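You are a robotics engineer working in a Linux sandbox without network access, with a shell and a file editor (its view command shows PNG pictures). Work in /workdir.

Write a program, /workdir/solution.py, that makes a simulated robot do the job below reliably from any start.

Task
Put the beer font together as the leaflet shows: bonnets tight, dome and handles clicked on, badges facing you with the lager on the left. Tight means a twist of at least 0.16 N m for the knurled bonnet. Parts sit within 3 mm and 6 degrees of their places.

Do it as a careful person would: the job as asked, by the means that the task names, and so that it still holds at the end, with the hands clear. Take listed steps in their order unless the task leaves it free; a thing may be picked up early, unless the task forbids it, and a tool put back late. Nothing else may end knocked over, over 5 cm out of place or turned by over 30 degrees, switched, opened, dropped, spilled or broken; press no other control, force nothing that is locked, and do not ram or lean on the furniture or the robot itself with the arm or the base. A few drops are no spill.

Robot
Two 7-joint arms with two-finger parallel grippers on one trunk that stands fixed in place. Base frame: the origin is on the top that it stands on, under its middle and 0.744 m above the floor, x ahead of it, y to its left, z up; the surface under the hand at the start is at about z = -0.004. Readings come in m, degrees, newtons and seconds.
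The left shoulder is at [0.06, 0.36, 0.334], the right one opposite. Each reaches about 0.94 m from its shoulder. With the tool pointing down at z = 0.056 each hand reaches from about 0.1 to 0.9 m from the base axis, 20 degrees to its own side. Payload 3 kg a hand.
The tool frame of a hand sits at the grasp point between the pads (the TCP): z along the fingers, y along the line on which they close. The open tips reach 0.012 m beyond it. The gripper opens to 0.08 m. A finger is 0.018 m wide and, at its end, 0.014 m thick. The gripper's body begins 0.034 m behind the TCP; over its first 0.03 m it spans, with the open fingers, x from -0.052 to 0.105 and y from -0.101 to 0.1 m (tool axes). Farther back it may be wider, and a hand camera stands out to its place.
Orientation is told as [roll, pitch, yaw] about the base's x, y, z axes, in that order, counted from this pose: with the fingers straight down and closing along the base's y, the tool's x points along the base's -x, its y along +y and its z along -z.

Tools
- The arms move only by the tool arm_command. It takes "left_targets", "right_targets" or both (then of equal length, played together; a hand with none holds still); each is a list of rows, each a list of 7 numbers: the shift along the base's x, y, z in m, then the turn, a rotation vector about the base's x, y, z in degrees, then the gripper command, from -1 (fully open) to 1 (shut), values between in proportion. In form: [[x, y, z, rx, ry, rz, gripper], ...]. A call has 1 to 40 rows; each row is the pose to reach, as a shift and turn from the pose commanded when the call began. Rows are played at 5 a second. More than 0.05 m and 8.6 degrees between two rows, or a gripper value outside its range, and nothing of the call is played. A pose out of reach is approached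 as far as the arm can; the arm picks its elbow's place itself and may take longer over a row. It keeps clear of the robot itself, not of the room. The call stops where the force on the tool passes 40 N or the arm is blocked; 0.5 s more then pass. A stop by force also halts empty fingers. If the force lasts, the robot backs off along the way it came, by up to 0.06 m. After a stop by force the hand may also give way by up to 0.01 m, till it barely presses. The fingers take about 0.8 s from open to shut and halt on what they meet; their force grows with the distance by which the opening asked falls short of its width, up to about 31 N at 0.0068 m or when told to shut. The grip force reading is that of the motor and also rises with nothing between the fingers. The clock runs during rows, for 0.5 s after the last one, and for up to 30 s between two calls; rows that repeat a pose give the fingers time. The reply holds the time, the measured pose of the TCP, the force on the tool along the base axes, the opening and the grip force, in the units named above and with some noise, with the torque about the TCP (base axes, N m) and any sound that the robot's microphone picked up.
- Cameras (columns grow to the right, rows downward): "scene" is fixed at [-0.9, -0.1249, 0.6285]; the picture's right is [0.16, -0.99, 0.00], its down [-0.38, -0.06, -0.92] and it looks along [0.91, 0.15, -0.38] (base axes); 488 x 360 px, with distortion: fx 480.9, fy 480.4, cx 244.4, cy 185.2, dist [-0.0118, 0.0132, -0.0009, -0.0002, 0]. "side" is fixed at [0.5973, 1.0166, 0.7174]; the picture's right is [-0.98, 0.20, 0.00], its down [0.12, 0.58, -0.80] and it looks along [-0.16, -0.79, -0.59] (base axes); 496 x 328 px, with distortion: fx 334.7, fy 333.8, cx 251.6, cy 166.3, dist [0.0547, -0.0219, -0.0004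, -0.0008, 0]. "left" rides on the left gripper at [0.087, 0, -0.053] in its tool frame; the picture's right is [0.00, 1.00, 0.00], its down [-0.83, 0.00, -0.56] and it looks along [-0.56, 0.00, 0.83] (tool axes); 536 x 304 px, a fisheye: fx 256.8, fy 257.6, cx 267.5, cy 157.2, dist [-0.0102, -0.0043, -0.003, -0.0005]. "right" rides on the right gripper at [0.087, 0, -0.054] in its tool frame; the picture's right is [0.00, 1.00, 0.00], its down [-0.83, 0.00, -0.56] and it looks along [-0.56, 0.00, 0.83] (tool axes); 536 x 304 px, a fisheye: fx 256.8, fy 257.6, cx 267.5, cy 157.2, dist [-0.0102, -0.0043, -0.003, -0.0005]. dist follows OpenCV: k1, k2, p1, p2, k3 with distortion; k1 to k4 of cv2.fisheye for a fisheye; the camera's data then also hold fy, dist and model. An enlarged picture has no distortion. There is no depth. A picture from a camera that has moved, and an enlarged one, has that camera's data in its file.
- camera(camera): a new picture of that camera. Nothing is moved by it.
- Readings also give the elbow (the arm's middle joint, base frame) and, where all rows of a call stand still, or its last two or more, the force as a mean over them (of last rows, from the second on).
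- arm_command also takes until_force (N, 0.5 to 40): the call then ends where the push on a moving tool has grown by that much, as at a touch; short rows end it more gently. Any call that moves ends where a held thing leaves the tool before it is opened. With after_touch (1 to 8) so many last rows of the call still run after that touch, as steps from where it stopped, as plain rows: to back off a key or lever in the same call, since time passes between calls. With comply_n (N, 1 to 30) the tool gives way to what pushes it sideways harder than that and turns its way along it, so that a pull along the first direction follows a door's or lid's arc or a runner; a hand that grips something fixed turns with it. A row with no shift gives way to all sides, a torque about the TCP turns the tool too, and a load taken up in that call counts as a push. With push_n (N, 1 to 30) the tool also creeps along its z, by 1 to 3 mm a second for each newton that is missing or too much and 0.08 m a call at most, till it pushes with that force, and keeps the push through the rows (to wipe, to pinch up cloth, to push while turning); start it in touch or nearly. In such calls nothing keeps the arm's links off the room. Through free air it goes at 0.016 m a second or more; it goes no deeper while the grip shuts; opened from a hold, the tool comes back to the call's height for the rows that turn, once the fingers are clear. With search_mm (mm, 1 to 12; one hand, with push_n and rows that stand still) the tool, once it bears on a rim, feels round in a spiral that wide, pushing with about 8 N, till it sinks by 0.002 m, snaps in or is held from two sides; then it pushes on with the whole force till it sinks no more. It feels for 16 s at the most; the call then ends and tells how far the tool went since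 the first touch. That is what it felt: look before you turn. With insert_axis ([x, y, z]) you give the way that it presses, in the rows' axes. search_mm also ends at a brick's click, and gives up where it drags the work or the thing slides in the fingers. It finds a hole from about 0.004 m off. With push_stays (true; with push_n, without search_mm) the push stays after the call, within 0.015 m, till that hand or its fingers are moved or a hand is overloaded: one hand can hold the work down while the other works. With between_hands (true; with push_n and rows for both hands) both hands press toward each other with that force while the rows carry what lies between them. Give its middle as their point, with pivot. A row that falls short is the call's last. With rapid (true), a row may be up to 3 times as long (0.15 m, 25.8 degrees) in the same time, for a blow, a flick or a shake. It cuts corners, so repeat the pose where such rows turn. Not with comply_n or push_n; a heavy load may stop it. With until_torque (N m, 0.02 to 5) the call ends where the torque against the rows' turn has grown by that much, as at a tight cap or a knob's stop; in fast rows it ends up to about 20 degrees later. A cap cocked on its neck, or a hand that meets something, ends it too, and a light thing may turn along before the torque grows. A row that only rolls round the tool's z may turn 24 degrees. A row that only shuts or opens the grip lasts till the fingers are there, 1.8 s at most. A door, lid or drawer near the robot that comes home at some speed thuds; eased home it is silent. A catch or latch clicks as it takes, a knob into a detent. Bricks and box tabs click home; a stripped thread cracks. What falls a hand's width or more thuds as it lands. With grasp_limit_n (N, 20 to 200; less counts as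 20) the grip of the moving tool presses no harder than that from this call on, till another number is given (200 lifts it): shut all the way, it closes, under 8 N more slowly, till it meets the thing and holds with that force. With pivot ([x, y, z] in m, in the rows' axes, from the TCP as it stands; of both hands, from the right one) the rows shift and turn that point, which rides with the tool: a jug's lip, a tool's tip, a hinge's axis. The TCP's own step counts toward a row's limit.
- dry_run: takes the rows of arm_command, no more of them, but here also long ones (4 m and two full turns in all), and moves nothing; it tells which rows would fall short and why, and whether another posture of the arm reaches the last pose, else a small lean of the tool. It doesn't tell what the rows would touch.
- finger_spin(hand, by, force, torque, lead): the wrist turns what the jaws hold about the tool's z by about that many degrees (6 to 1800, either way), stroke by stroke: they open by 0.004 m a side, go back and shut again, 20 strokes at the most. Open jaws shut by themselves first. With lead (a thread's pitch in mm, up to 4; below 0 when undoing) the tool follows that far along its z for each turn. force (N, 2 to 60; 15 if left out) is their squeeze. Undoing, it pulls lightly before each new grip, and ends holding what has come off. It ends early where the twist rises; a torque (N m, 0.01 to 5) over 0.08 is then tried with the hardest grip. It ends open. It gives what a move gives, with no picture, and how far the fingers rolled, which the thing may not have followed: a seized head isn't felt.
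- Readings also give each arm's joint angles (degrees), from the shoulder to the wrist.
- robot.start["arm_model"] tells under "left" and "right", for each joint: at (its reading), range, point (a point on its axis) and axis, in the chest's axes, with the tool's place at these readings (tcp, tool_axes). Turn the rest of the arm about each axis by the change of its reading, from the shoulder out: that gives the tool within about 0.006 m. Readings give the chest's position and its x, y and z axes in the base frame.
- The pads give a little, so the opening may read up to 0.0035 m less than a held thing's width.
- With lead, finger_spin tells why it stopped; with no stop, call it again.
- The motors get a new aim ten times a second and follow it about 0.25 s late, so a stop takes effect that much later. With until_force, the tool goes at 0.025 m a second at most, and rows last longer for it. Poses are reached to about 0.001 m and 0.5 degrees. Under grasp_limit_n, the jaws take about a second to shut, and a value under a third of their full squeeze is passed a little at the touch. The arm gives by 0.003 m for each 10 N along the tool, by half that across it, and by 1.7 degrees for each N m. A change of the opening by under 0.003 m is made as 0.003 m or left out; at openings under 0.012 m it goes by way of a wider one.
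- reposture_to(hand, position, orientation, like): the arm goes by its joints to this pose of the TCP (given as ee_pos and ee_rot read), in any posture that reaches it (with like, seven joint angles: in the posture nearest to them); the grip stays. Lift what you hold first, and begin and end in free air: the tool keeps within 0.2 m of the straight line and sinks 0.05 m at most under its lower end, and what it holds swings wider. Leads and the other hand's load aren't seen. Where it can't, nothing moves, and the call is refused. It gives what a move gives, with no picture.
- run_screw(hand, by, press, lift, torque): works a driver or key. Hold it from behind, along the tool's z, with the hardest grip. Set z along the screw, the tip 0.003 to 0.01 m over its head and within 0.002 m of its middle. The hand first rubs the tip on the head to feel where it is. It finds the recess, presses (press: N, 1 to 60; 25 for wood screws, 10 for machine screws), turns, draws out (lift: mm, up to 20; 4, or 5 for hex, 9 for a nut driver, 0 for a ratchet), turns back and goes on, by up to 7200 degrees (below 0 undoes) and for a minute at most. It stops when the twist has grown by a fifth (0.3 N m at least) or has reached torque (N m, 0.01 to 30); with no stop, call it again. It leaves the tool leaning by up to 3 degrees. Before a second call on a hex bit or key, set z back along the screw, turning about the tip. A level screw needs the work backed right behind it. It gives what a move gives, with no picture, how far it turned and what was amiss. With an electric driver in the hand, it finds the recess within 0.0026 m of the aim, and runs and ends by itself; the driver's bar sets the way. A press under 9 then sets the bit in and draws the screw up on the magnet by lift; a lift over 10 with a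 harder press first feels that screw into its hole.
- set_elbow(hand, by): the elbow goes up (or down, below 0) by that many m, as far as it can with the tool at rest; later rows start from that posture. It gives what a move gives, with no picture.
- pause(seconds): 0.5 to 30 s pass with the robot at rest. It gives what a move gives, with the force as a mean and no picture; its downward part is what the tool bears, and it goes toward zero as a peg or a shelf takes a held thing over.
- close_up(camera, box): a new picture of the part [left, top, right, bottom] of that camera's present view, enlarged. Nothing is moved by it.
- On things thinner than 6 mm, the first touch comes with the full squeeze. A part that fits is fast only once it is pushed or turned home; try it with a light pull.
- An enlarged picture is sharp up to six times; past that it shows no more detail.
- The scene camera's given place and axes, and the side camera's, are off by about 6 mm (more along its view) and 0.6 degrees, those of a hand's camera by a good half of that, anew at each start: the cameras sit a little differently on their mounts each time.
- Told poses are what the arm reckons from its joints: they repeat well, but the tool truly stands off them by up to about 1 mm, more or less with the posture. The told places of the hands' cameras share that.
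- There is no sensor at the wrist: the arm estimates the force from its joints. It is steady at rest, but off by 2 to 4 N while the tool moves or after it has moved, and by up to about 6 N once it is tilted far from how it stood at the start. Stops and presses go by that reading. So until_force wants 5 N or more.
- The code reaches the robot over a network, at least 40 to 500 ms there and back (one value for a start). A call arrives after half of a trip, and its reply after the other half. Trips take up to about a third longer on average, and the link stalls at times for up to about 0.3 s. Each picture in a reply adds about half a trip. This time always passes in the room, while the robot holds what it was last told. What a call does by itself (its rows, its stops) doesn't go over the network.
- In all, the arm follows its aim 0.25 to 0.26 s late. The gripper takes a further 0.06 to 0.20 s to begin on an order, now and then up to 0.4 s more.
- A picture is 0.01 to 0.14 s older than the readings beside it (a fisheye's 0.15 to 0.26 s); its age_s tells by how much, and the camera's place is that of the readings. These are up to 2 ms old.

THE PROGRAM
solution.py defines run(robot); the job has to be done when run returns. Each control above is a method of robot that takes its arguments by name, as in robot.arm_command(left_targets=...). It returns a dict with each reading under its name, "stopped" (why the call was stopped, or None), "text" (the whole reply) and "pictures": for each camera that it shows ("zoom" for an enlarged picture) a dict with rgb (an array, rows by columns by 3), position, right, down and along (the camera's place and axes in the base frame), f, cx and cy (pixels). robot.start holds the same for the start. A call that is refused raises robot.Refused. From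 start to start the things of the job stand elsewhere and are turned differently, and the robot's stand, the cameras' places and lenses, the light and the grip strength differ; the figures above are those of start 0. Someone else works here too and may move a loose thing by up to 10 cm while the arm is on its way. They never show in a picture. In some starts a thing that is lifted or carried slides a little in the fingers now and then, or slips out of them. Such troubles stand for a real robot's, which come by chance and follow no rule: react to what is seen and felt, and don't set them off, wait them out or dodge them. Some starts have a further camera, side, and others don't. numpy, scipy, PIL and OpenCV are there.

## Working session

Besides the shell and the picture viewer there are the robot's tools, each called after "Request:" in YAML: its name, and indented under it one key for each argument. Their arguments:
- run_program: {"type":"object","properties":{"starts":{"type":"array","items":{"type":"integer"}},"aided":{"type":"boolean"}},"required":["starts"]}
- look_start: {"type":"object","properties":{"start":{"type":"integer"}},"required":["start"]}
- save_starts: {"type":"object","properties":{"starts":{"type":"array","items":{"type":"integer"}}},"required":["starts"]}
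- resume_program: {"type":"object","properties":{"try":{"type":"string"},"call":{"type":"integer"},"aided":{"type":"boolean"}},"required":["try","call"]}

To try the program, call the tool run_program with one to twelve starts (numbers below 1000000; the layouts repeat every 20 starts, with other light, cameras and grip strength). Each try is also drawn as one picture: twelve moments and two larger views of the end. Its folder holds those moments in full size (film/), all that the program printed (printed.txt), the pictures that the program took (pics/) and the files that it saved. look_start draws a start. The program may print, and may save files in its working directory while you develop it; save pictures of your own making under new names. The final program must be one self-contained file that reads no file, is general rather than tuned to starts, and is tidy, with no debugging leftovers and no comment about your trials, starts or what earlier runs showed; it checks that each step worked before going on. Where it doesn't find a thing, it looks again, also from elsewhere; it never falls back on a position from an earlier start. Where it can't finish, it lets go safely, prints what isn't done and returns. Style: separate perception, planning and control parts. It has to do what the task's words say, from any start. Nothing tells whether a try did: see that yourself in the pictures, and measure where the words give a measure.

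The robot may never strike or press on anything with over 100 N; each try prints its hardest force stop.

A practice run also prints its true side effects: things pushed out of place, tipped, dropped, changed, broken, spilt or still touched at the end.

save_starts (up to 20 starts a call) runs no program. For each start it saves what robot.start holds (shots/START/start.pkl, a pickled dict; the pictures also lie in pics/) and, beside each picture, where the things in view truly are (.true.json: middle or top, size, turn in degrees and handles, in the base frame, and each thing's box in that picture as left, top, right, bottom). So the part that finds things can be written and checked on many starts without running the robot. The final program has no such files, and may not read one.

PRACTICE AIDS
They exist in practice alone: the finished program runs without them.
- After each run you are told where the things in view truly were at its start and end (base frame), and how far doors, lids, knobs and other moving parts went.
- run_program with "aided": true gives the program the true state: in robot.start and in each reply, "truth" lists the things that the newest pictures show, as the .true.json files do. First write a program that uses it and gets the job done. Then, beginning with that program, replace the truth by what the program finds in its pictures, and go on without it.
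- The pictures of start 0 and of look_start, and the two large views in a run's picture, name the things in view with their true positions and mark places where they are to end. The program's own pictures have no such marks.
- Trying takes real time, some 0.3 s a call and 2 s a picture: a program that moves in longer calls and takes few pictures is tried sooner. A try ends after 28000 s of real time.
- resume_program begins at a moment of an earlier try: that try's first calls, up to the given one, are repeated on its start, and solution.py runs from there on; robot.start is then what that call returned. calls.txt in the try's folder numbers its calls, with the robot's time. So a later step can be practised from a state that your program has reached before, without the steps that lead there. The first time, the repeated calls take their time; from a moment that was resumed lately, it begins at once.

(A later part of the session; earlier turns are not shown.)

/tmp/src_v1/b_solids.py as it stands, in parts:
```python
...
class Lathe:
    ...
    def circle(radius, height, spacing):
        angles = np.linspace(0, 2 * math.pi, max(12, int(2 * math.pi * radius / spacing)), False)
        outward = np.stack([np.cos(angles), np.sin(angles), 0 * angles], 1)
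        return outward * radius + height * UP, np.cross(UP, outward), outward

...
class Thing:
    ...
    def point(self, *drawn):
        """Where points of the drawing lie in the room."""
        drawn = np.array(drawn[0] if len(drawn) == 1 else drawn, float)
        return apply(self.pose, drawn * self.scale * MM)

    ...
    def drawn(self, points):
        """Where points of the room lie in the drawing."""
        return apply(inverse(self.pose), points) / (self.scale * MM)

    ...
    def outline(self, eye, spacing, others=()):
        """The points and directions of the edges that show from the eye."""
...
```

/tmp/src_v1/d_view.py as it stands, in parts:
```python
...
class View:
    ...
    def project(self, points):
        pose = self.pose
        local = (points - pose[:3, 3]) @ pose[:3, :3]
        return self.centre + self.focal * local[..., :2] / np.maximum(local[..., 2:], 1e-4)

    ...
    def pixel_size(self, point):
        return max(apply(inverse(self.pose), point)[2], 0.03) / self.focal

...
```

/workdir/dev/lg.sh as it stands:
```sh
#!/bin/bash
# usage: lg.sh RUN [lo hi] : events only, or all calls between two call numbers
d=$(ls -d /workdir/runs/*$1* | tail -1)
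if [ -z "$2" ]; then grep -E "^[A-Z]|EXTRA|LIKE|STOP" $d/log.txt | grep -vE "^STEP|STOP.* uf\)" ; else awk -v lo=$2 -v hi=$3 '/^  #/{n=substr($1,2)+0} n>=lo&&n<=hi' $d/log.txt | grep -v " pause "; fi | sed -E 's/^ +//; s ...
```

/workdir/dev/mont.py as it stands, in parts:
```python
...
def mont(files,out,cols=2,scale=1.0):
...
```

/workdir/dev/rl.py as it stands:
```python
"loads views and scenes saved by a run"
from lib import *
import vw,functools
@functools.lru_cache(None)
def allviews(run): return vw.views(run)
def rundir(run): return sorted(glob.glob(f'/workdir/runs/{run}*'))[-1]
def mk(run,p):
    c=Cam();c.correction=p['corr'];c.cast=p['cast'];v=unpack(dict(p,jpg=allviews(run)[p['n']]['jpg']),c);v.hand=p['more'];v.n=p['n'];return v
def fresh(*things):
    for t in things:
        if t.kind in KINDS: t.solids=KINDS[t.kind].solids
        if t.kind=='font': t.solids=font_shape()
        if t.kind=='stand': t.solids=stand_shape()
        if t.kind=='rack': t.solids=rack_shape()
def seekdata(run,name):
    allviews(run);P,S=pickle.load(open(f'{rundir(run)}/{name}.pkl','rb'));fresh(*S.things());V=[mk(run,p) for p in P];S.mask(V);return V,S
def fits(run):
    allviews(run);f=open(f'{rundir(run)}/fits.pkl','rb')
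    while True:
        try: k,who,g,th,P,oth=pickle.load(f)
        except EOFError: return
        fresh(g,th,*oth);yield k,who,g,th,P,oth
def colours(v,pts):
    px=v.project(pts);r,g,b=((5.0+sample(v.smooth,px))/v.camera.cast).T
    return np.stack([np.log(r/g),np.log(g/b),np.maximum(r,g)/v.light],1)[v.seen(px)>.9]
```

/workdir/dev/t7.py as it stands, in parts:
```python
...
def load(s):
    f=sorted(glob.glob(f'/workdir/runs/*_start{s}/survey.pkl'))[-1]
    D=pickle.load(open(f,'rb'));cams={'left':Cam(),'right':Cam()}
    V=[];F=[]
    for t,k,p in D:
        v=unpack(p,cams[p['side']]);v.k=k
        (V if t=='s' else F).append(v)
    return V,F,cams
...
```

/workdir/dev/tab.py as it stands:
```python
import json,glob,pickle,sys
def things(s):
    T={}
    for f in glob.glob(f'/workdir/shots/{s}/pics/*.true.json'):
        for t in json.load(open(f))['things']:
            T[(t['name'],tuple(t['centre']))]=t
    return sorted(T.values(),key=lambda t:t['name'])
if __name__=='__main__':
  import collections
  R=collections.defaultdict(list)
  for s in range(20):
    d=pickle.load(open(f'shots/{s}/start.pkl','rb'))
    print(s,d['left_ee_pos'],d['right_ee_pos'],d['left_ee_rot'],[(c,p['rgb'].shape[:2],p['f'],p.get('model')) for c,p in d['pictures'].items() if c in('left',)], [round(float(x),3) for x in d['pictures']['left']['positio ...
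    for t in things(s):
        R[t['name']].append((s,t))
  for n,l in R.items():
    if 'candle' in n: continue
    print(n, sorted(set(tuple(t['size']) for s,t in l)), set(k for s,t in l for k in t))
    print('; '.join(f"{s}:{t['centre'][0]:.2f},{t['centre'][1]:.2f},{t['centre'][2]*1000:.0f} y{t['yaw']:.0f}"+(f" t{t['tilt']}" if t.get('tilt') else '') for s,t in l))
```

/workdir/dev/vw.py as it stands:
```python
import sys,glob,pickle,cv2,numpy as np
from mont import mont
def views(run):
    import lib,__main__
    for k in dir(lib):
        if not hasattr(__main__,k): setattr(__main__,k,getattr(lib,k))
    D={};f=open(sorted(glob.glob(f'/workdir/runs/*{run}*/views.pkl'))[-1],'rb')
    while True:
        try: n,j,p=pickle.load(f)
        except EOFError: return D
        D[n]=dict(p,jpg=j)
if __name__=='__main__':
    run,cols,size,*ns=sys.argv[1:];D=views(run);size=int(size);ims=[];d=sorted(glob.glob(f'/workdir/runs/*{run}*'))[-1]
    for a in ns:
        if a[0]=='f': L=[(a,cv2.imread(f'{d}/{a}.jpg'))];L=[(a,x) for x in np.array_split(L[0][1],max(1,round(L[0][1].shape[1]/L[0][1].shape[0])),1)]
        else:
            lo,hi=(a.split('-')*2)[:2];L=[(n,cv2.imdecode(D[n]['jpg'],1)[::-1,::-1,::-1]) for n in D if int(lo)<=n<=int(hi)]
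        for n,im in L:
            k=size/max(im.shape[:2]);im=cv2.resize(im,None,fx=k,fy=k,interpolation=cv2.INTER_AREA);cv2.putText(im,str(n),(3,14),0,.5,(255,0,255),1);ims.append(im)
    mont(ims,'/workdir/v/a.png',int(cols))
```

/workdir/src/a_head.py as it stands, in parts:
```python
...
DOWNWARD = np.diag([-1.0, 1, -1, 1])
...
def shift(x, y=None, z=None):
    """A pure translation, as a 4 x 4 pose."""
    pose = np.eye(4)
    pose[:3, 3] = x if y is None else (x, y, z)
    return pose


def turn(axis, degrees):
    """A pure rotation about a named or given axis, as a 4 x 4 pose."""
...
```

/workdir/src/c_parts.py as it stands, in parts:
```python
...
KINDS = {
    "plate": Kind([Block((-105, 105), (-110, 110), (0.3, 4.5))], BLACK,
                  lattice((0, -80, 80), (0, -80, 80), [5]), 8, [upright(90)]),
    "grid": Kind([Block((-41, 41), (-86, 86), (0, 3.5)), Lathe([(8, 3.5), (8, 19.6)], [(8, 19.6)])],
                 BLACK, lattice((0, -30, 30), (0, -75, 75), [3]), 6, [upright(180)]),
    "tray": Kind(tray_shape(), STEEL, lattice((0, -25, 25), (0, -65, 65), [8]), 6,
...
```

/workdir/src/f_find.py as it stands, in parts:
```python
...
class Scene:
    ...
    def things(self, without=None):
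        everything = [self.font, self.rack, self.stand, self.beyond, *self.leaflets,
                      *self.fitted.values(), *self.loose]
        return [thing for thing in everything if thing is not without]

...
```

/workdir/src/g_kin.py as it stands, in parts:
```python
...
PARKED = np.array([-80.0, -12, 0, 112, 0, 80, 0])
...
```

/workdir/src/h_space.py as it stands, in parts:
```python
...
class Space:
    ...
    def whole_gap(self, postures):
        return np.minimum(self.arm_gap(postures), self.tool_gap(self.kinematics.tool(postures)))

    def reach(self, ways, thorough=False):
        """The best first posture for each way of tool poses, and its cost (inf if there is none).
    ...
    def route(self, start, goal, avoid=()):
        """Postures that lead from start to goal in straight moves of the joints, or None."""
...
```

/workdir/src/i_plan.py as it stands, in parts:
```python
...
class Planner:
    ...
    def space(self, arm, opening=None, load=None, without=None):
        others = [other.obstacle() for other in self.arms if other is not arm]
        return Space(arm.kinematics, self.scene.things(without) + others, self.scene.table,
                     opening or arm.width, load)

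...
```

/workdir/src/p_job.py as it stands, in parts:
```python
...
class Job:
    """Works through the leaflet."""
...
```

Request:
resume_program:
  try: "018_start11"
  call: 67

```text
start 11: the program ran to its end; ended at 242 s after 138 calls; force stops 0; side effects: none; picture: runs/019_start11/film.png
truly, at the start (base frame, m): steel drip tray middle [0.322, 0.384, 0.006], turned 15.0 degrees; black drip grid middle [0.122, 0.023, 0.004], turned -89.0 degrees; red seat seal middle [0.238, 0.218, -0.002], turned -157.0 degrees; white piston middle [0.237, -0.044, 0.018], turned -176.0 degrees; yellow lager badge middle [0.345, -0.121, 0.032], turned -96.0 degrees; red seat seal middle [0.553, 0.021, -0.002], turned 151.0 degrees; white piston middle [0.228, -0.218, 0.018], turned 27.0 degrees; green cider badge middle [0.336, -0.218, 0.032], turned -96.0 degrees; knurled bonnet middle [0.463, 0.284, 0.001], turned 175.0 degrees; black tap handle middle [0.483, -0.161, 0.005], turned 54.0 degrees; knurled bonnet middle [0.461, 0.42, 0.001], turned 83.0 degrees; black tap handle middle [0.453, -0.206, 0.005], turned 146.0 degrees; copper dome cap middle [0.371, 0.535, 0.008], turned 153.0 degrees; font leaflet middle [0.622, 0.357, 0.12], turned -98.0 degrees
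truly, at the end (base frame, m): steel drip tray middle [0.322, 0.384, 0.006], turned 15.0 degrees; black drip grid middle [0.122, 0.023, 0.004], turned -89.0 degrees; red seat seal middle [0.238, 0.218, -0.002], turned -157.0 degrees; white piston middle [0.237, -0.044, 0.018], turned -176.0 degrees; yellow lager badge middle [0.345, -0.121, 0.032], turned -96.0 degrees; red seat seal middle [0.553, 0.021, -0.002], turned 151.0 degrees; white piston middle [0.228, -0.218, 0.018], turned 27.0 degrees; green cider badge middle [0.336, -0.218, 0.032], turned -96.0 degrees; knurled bonnet middle [0.463, 0.284, 0.001], turned 175.0 degrees; black tap handle middle [0.483, -0.161, 0.005], turned 54.0 degrees; knurled bonnet middle [0.461, 0.42, 0.001], turned 83.0 degrees; black tap handle middle [0.453, -0.206, 0.005], turned 146.0 degrees; copper dome cap middle [0.371, 0.535, 0.008], turned 153.0 degrees
t64(17.0), [73.0, 40.0, 0.0, 101.0, -0.0, 39.0, 98.0]) last (np.float64(0.22), np.float64(40.0), np.float64(27.0))
other 0.07 180 0.27 right hand would fall short: row 18, 19, 20, 21, 22, 23, 24, 25, 26, 27, 28, 29, 30, 31, 32, 33, 34, 35, 36 (row 18: the arm would
  refused (np.float64(0.18), np.float64(40.0), np.float64(-12.0), [67.0, 41.0, 9.0, 100.0, -10.0, 40.0, -73.0]) last (np.float64(0.19), np.float64(40.0), np.float64(-2.0))
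other 0.2 90 0.27 right hand would fall short: row 7, 8, 9, 10, 11, 12, 13, 14, 15, 16, 17, 18, 19, 20, 21, 22, 23, 24, 25, 26, 27, 28, 29, 30, 31, 
  refused (np.float64(0.23), np.float64(-5.0), np.float64(38.0), [69.0, 27.0, 2.0, 101.0, -1.0, 52.0, 7.0]) last (np.float64(0.24), np.float64(4.0), np.float64(40.0))
other 0.2 0 0.27 right hand would fall short: row 16, 17, 18, 19, 20, 21, 22, 23, 24, 25, 26, 27, 28, 29, 30, 31, 32, 33, 34, 35, 36 (row 16: the a
  refused (np.float64(0.19), np.float64(-32.0), np.float64(-2.0), [74.0, 28.0, 1.0, 100.0, -0.0, 52.0, 100.0]) last (np.float64(0.2), np.float64(-30.0), np.float64(8.0))
other 0.2 180 0.27 right hand would fall short: row 16, 17, 18, 19, 20, 21, 22, 23, 24, 25, 26, 27, 28, 29, 30, 31, 32, 33, 34, 35, 36 (row 16: the a
  refused (np.float64(0.19), np.float64(9.0), np.float64(-2.0), [74.0, 28.0, 1.0, 100.0, -1.0, 52.0, -80.0]) last (np.float64(0.2), np.float64(17.0), np.float64(8.0))
pole 0.07 90 0.2 left hand would fall short: row 18, 19, 20, 21, 22, 23, 24, 25, 26, 27, 28, 29, 30, 31, 32, 33, 34, 35, 36 (row 18: the arm would 
  refused (np.float64(0.11), np.float64(0.0), np.float64(34.0), [71.0, 7.0, 10.0, 162.0, -6.0, 11.0, -183.0]) last (np.float64(0.12), np.float64(0.0), np.float64(37.0))
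pole 0.07 0 0.2 left hand would fall short: row 17, 18, 19, 20, 21, 22, 23, 24, 25, 26, 27, 28, 29, 30, 31, 32, 33, 34, 35, 36 (row 17: the arm wo
  refused (np.float64(0.11), np.float64(0.0), np.float64(21.0), [87.0, 7.0, -5.0, 162.0, 3.0, 11.0, 80.0]) last (np.float64(0.12), np.float64(0.0), np.float64(24.0))
pole 0.07 180 0.2 left hand would fall short: row 27, 28, 29, 30, 31, 32, 33, 34, 35, 36 (row 27: the arm would meet the robot's body; short by 0.00
pole 0.3 90 0.2 left hand would fall short: row 28, 29, 30, 31, 32, 33, 34, 35, 36 (row 28: the arm would meet the robot's body; short by 0.007 m 
pole 0.3 0 0.2 left hand would fall short: row 27, 28, 29, 30, 31, 32, 33, 34, 35, 36 (row 27: the arm would meet the robot's body; short by 0.00
pole 0.3 180 0.2 every row is in reach
```

```bash
cd /workdir && sed -E 's/np.float64//g; s/(row [0-9]+), [0-9, ]+/\1/' runs/019*/printed.txt | head -18; grep REFUSED runs/019*/log.txt | cut -c1-200 | sed 's/.*\] //' | sort | uniq -c
```

```text
own 0.07 90 no the left arm finds no way
own 0.07 0 no the left arm finds no way
own 0.07 180 no ik
own 0.2 90 no the left arm finds no way
own 0.2 0 no the left arm finds no way
own 0.2 180 no ik
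other 0.07 90 0.27 right hand would fall short: row 14(row 14: the arm would meet the robot's body; short by 0.007 m and 0.0 degrees; no clear posture reaches the last pose from here)
  refused ((0.2), (33.0), (8.0), [74.0, 40.0, 1.0, 101.0, -1.0, 39.0, 9.0]) last ((0.21), (32.0), (17.0))
other 0.07 0 0.27 right hand would fall short: row 13(r
  refused ((0.21), (36.0), (17.0), [73.0, 40.0, 0.0, 101.0, -0.0, 39.0, 98.0]) last ((0.22), (40.0), (27.0))
other 0.07 180 0.27 right hand would fall short: row 18(row 18: the arm would
  refused ((0.18), (40.0), (-12.0), [67.0, 41.0, 9.0, 100.0, -10.0, 40.0, -73.0]) last ((0.19), (40.0), (-2.0))
other 0.2 90 0.27 right hand would fall short: row 7
  refused ((0.23), (-5.0), (38.0), [69.0, 27.0, 2.0, 101.0, -1.0, 52.0, 7.0]) last ((0.24), (4.0), (40.0))
other 0.2 0 0.27 right hand would fall short: row 16(row 16: the a
  refused ((0.19), (-32.0), (-2.0), [74.0, 28.0, 1.0, 100.0, -0.0, 52.0, 100.0]) last ((0.2), (-30.0), (8.0))
other 0.2 180 0.27 right hand would fall short: row 16(row 16: the a
  refused ((0.19), (9.0), (-2.0), [74.0, 28.0, 1.0, 100.0, -1.0, 52.0, -80.0]) last ((0.2), (17.0), (8.0))
      9 it found no way there; nothing moved
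```

```bash
cd /workdir/dev; head -12 ../runs/019*/log.txt | cut -c1-200; cat t11.py; cat >> rl.py <<'E'
class FakeRobot:
    def __init__(s,start): s.start=start
def state(run,n):
    import __main__,lib
    for k in dir(lib):
        if not hasattr(__main__,k): setattr(__main__,k,getattr(lib,k))
    scene,arms,title,start=pickle.load(open(f'{rundir(run)}/state{n}.pkl','rb'));fresh(*scene.things())
    job=Job(FakeRobot(start));job.rig.planner.scene=scene
    for a,x in zip(job.rig.arms,arms): a.camera.correction,a.camera.cast,a.parked,a.opening,a.load=x
    return job
E
cat > t12.py <<'E'
from rl import *
J=state('018_start11',67);P=J.rig.planner;L,R=J.rig.arms
def pose(c,d,b,z,yaw): return shift(c[0]+d*math.cos(math.radians(b)),c[1]+d*math.sin(math.radians(b)),z)@turn('z',b+yaw)@DOWNWARD
sp=P.space(L)
for z,yaw in ((.07,90),(.2,0)):
    q,c=sp.reach(pose((.06,.36),.27,35,z,yaw)[None,None]);print(q,c,sp.whole_gap(q),sp.route(PARKED,q[0]))
E
python3 t12.py
```

```text
  #1 t75/1 pause l  [285.2, 145.4, 235.5] F [-1.2, 1.8, -1.0] w 80.1 0.1   M [-0.13, -0.22, 0.02] R [-0.1, -0.1, -60.1]  
SETBACK the left arm finds no way
SETBACK the left arm finds no way
SETBACK ik
SETBACK the left arm finds no way
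SETBACK the left arm finds no way
SETBACK ik
  #2 t83/11 repos l  [361.4, 276.0, 206.7] F [-3.5, 1.7, -0.2] w 80.1 0.1 [-94, 42, 107, 149, -31, 78, 14]  M [-0.09, -0.47, 0.08] R [-10.1, 24.8, -31.8]  
  #3 t85/12 repos l  [386.2, 495.2, 128.5] F [-2.7, -1.6, -0.9] w 80.1 0.0 [-80, 19, 60, 138, -22, 72, 8]  M [0.12, -0.18, 0.02] R [0.3, 36.8, 10.3]  
  #4 t88/14 repos l  [147.2, 847.8, 467.9] F [-0.7, 1.4, -0.9] w 80.1 0.1 [-81, -12, 1, 112, 0, 80, 0]  M [-0.14, -0.06, 0.1] R [-0.1, 0.2, 79.9]  
  #5 t92/16 repos r  [670.7, -423.5, 348.6] F [1.3, 0.0, 2.3] w 80.1 0.0 [-7, 11, 1, 102, 0, 67, 2]  M [-0.08, -0.1, -0.03] R [-0.1, -0.2, -7.8]  
  #6 t94/18 repos r  [304.5, 246.2, 320.0] F [1.5, -0.1, 1.0] w 80.1 0.0 [67, 19, 1, 95, -1, 66, 4]  M [0.01, 0.0, -0.09] R [-0.2, 0.0, 65.0]  
from t7 import *
import time,sys
from tab import things
class Rb:
    def __init__(s,n): s.start=pickle.load(open(f'../shots/{n}/start.pkl','rb'))
def scene(s):
    pose,sc,_=pickle.load(open(f'cal{s}.pkl','rb'));L=pickle.load(open(f'sc{s}.pkl','rb'))
    S=Scene.__new__(Scene);S.font=Thing('font',font_shape(),pose,sc);S.stand=Thing("stand", stand_shape(), np.eye(4))
    S.beyond=Thing("beyond", [Block((330, 900), (-900, 900), (0, 270))], pose)
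    S.rack=Thing('rack',rack_shape(),*L[0][1:]);S.leaflets=[Thing('leaflet',leaflet_shape(),*L[1][1:])]
    S.loose=[Thing(k,KINDS[k].solids,p,c) for k,p,c in L[2:]];S.fitted=[]
    S.loose=[t for t in S.loose if min(length(t.ball()[0]-x['centre']) for x in things(s) if t.kind in x['name'])<.03]
    S.ground=[c for t in (S.font,S.rack,*S.leaflets) for c in t.corners()]+[(0.1,0.4,0),(0.1,-0.4,0)]+[t.origin for t in S.loose]
    return S
def tilt(h): return round(angle_between(h.grip[:3,2],-UP)*np.sign(h.grip[2,0]+1e-9))
def setup(s):
    r=Rb(s);arms=[Arm(r,k,dict(r.start)) for k in SIDES];S=scene(s)
    for a in arms: a.parked=True
    return S,Planner(S,arms)
if __name__=='__main__':
  for s in map(int,sys.argv[1:]):
    S,P=setup(s);out=f'{s}: '
    ST=leaflet_steps();tr=Thing('tray',tray_shape(),S.font.frame(*ST[0].seat),S.font.scale)
    for p in list(S.loose):
        if p.kind!='tray' and tr.distance(p.surface(.005)).min()<.006:
            c,pl=P.to_shift(p,[x for x in ST if x.kind==p.kind][0].place(S.font));out+=f'BLOCK {p.kind} {c:.1f}; '
            if pl: S.loose.remove(p);S.loose.append(p.at(pl.stopover.pose))
    for st in ST:
      for _ in range(3):
        t=time.time();ps=[p for p in S.loose if p.kind==st.kind]
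        if not ps: break
        c=P.choose(ps,st);t=time.time()-t
        if c:
            p,a,h,g,so=c;pl=P.to_place(a,p,[Hold(h.grip,h.width)],so or st.place(S.font),True)[0]
            if g.cost+pl.cost+h.cost>1.5 or so or t>4: out+=f'{st.kind[:4]} {a.side[0]} t{tilt(h)} {h.cost:.1f}+{g.cost:.1f}+{pl.cost:.1f} {t:.0f}s'+(f' ->{so.pose[:2,3].round(2)}' if so else '')+'; '
            if so: S.loose.remove(p);S.loose.append(p.at(so.pose));continue
        else: p=ps[0];out+=f'{st.kind} NONE {t:.0f}s; '
        S.loose.remove(p);S.fitted.append(p.at(S.font.frame(*st.seat)));break
    print(out,flush=True)
[[ 73.583  36.359 -82.041 169.782  83.965  36.186  35.893]] [0.808] [0.039] [array([ 35.001,  23.892, -66.208, 143.938,  51.692,  55.163,  37.856]), array([ 73.583,  36.359, -82.041, 169.782,  83.965,  36.186,  35.893])]
[[  90.822   75.38  -113.259  171.      64.876   79.075  -45.761]] [1.316] [0.038] [array([  5.411,  31.69 , -56.63 , 141.5  ,  32.438,  79.538, -22.881]), array([  90.822,   75.38 , -113.259,  171.   ,   64.876,   79.075,  -45.761])]
```

```bash
cd /workdir/dev; cat >> rl.py <<'E'
def zoom(v,th,p,r,size=330,others=()):
    m=th.point(*p);c=v.project(m);k=size/(2*r/v.pixel_size(m));M=np.array([[k,0,size/2-k*c[0]],[0,k,size/2-k*c[1]]])
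    im=cv2.warpAffine((255*(v.rgb[...,::-1]/255.)**0.8).astype(np.uint8),M,(size,size),flags=cv2.INTER_CUBIC)
    P,_=v.outline(th,r/10,others)
    for u,w in (v.project(P)-c)*k+size/2: cv2.circle(im,(int(u*16),int(w*16)),12,(0,255,0),-1,cv2.LINE_AA,4)
    return im[::-1,::-1]
E
cat > t12.py <<'E'
from rl import *
ims=[]
for run,ks in (('018_start11',(1,2,4)),('017',(2,3,5))):
  for k,who,g,th,P,oth in fits(run):
    if k in ks:
        v=mk(run,P[-1]);sg=np.sign(th.drawn(v.eye)[1]);sx=np.sign(th.drawn(v.eye)[0]);print(run,k,v.rgb.shape,v.pixel_size(th.point(0,sg*90,24)),th.scale)
        ims+=[zoom(v,th,(sx*30,sg*80,24),.025,300),zoom(v,th,(0,-sg*80,24),.06,300)]
mont(ims,'../v/a.png',4)
E
python3 t12.py; grep -o "'name': 'steel drip tray'[^}]*" ../runs/017*/truth.txt | sed -n '1p;12p'; grep -o "'name': 'steel drip tray'[^}]*" ../runs/018_start11/truth.txt | head -1
```

```text
018_start11 1 (536, 536, 3) 0.00025910924375080555 0.980320052910967
018_start11 2 (536, 536, 3) 0.000197537857899758 0.9803190931436249
018_start11 4 (536, 536, 3) 0.00019745822358808651 0.9790683644843758
017 2 (536, 536, 3) 0.0003650830267838889 1.074342639399666
017 3 (536, 536, 3) 0.00017984310335164054 1.0722077230915232
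017 5 (536, 536, 3) 0.00018061486354732813 1.0736996441235147
'name': 'steel drip tray', 'centre': [0.254, 0.193, 0.006], 'size': [0.194, 0.097, 0.026], 'yaw': 29.0, 'tilt': 0, 'foot_top_z': [-0.006, 0.019]
'name': 'steel drip tray', 'centre': [0.254, 0.193, 0.006], 'size': [0.194, 0.097, 0.026], 'yaw': 29.0, 'tilt': 0, 'foot_top_z': [-0.006, 0.019]
'name': 'steel drip tray', 'centre': [0.322, 0.384, 0.006], 'size': [0.177, 0.088, 0.024], 'yaw': 15.0, 'tilt': 0, 'foot_top_z': [-0.006, 0.017]
```

View /workdir/v/a.png

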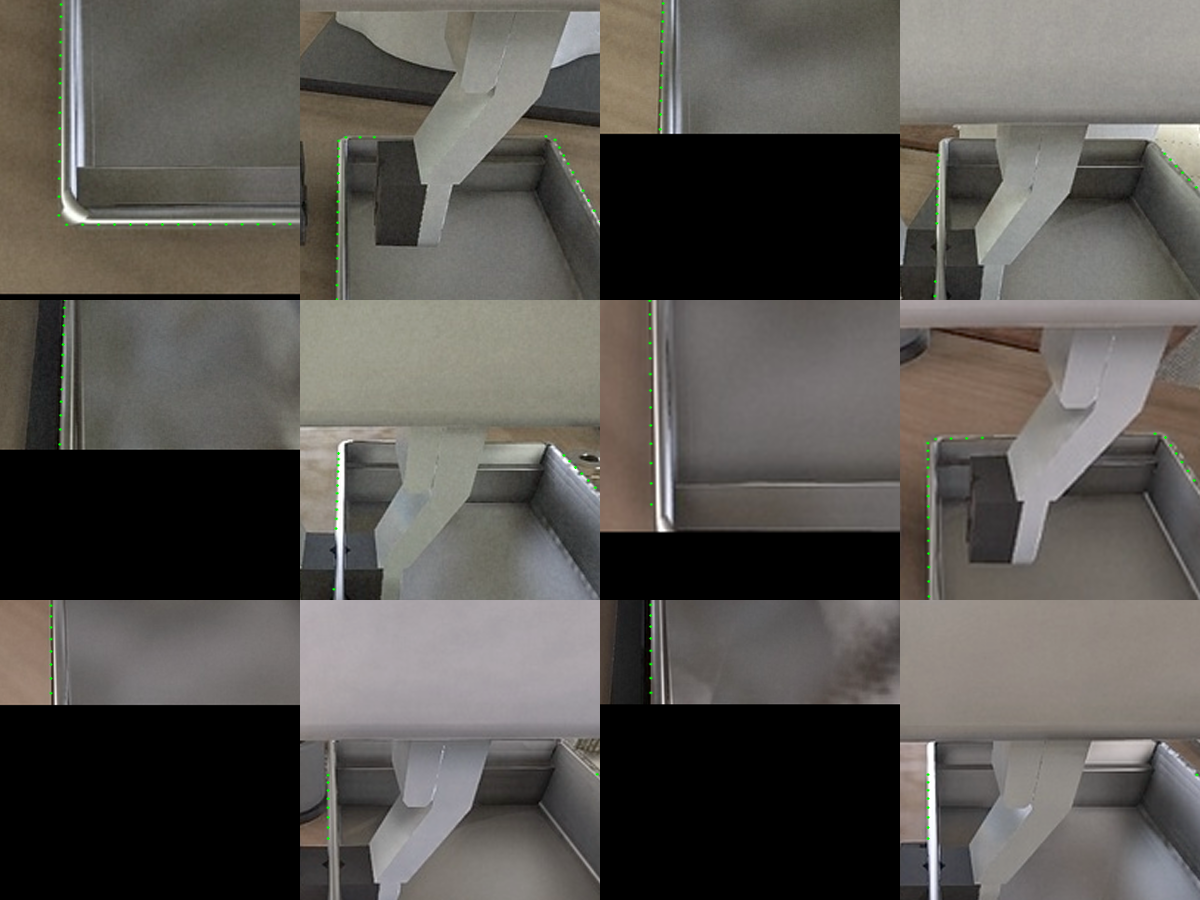

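```bash
cd /workdir && W=160 dev/lg.sh 018_start12 | grep -v "found no way" | awk '/CHOOSE @221/{p=1} p' | grep -v "SEEK seal . \[\]" | head -48;  W=150 dev/lg.sh 018_start11 445 447
```

```text
CHOOSE @221 drip grid ('right','tilt',-10,0.4,0.64,0.031) 3s
#223 repos r [108.0,-29.2,117.4] F [0.1,0.2,-1.6] w 31.2 0.1 [106,-5,-16,163,112,7,-35] LIKE [115. -5. -25. 163. 112. 7. -35.]  
#224 repos r [116.9,-129.9,93.0] F [0.8,0.6,-0.6] w 31.2 0.1 [108,1,-8,166,132,-11,-35] LIKE [125. 1. -28. 164. 139. -11. -45.]  
#225 repos r [116.2,-149.7,93.0] F [0.7,-0.3,-1.1] w 31.2 0.1 [107,2,-7,166,137,-14,-37] LIKE [120. 2. -20. 165. 140. -14. -41.]  
SETBACK the right arm finds no way
CHOOSE @226 drip grid ('right','tilt',40,1.6,1.26,0.031) 3s
FIT18 inspect grid [0.37 -0.42 0.58] [0.18 0.56 0.2] s1.000 g0.26>0.51 m0.51
FIT19 check_load grid [-0.13 -0.03 -0.28] [-0.13 -0.05 0.06] s0.998 g0.36>0.45 m0.45
LOAD T[-0.3 -0.4 0.8] tilt 0/0
FIT20 font_in font [-0.54 0.66 -0.07] [-0. 0. 0.01] s1.000 g0.63>0.79 
FIT21 check_load grid [0.26 -0.27 0.71] [0.03 0.07 -0.05] s1.000 g0.18>0.39 m0.39
LOAD T[-0.6 -0. 0.8] tilt 0/0
ENTER drip grid True [-0.28 -0.16 3.6] T[-0.6 -0.2 0.7] tilt 1/1
FASTEN drip grid True
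FIT22 seen_on_seat grid [0.09 -0.09 -1.73] [-0.7 -0.58 -0.29] s1.000 g-0.03>0.29 m0.29
SEEN drip grid (False,([-1.07,-0.05,1.28]),'T[0.1 -0.4 -0.8] tilt 0/1')
MEND grid left 0.0 inf
SETBACK the left arm has no room
MEND grid left 0.0 inf
SETBACK the left arm has no room
MEND grid left 0.0 inf
SETBACK the left arm has no room
CHOOSE @258 left seal ('right','tilt',0,0.0,0.79,0.031) 2s
FIT23 inspect seal [0.07 -1.2 -0.11] [0.41 0.67 -1.32] s1.000 g0.16>0.70 m0.70
#270 r 5x[0.0,0.0,0.0] [350.3,235.2,8.0] F [0.1,-0.6,0.3] w 11.3 24.1  STOP row 5 (right hand): the held thing left the tool; the commanded pose is now the meas
FIT24 check_load seal [0.06 -0.3 0.28] [0.17 -0.02 -0.01] s0.996 g0.22>0.31 m0.31
LOAD T[1. 0.4 0.3] tilt 0/1
FIT25 font_in font [0.03 -0.77 -0.16] [0.02 -0.03 0.01] s1.000 g0.24>0.53 
FIT26 check_load seal [-0.01 -0.64 -0.11] [0.06 -0.06 -0.01] s1.001 g0.27>0.30 m0.30
SETBACK the seal has slipped out of the fingers
#284 repos r [291.7,105.5,325.5] F [1.3,-2.1,-1.1] w 11.3 24.7 [60,1,5,117,-6,71,-62] LIKE [25. 1. 41. 117. -7. 71. -62.]  
SEEK seal 8 [(0.06,[319.0,182.0,5.0],-0.18)] 1s
SEEK seal 24 [] 1s
CHOOSE @516 left seal ('right','tilt',0,0.0,1.32,0.031) 1s
#517 r 3x[0.0,0.0,0.0] [532.4,-459.5,268.3] F [0.3,0.0,-1.1] w 30.2 0.0  EXTRA {'heard': 'thud,thud'}
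FIT27 inspect seal [-0.37 -1.54 0.2] [0.05 0.07 -0.13] s1.000 g0.12>0.66 m0.66
#527 r 5x[0.0,0.0,0.0] [322.5,190.0,7.7] F [-0.2,0.4,2.8] w 11.3 23.7  STOP row 5 (right hand): the held thing left the tool; the commanded pose is now the meas
FIT28 check_load seal [0.06 0.37 0.37] [0.03 0.02 0.] s0.994 g0.26>0.37 m0.37
SETBACK the seal has slipped out of the fingers
#535 repos r [477.2,-719.2,415.3] F [0.3,-0.1,-1.2] w 11.2 23.6 [-16,0,-28,105,11,79,28] LIKE [-33. 0. -12. 105. 11. 79. 28.]  
SEEK seal 24 [(0.73,[532.0,-459.0,-3.0],1.0)] 2s
CHOOSE @591 left seal ('right','tilt',0,0.0,0.0,0.031) 0s
#592 r 3x[0.0,0.0,0.0] [194.1,-69.9,446.3] F [0.7,-0.9,1.0] w 30.2 0.1  EXTRA {'heard': 'thud'}
FIT29 inspect seal [0.36 -1.3 -0.09] [-0.55 -0.01 0.06] s1.000 g0.14>0.64 m0.64
FIT30 check_load seal [-0.11 -0.27 0.26] [0.49 0.06 0.02] s0.986 g0.45>0.57 m0.57
SETBACK the seal has slipped out of the fingers
SEEK seal 24 [(0.69,[260.0,-264.0,-3.0],1.0)] 6s
SHIFT seal inf None
#445 l 3x[0.4,1.9,-26.4] uf=12 [353.1,163.9,259.1] F [-1.4,1.1,-1.4] w 10.8 27.0  
#446 l 17x[0.0,0.0,-39.5] uf=32 [354.0,162.7,226.9] F [-3.4,0.3,16.1] w 11.0 27.2  
ENTER left piston True [0.45 -1.48 -4.75] T[-0.4 0.7 3.2] tilt 2/0
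#447 l 12x[0.0,0.0,-18.0] uf=32 [353.9,162.7,226.1] F [-2.5,0.6,-3.0] w 11.4 26.6  STOP row 5 (left hand): the force on the tool passed its limit at 4
FASTEN left piston True
```

```bash
cd /workdir/dev; cat > t12.py <<'E'
from rl import *
ims=[]
for run,ks in (('018_start12',(24,26,28,30)),('018_start11',(12,14))):
  for k,who,g,th,P,oth in fits(run):
    if k in ks:
        v=mk(run,P[-1]);ims+=[zoom(v,th,(0,0,5),.016,280)];print(k,colours(v,th.point(KINDS['seal'].probes)).round(2).tolist(),v.light)
for k,who,g,th,P,oth in fits('018_start12'):
    if k==22: ims+=[zoom(mk('018_start12',p),th,(0,0,5),.08,280,oth) for p in P]
mont(ims,'../v/a.png',4)
E
python3 t12.py
```

```text
24 [[0.55, 0.18, 0.38], [0.44, 0.19, 0.43], [0.67, 0.25, 0.34], [0.74, 0.31, 0.41]] 159.0
26 [[0.6, 0.26, 0.53], [0.33, 0.18, 0.36], [0.67, 0.42, 0.32], [0.21, -0.02, 0.28]] 137.0
28 [[0.52, 0.21, 0.29], [0.63, 0.29, 0.44], [1.03, 0.71, 0.25], [0.66, 0.3, 0.44]] 155.0
30 [[0.69, 0.38, 0.35], [0.72, 0.39, 0.29], [0.74, 0.43, 0.31], [0.75, 0.38, 0.34]] 187.0
12 [[0.73, 0.17, 0.49], [0.65, 0.21, 0.47], [0.86, 0.21, 0.39], [0.88, 0.23, 0.46]] 110.0
14 [[0.65, 0.2, 0.49], [0.65, 0.12, 0.47], [0.96, 0.13, 0.31], [0.73, 0.23, 0.4]] 110.0
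```

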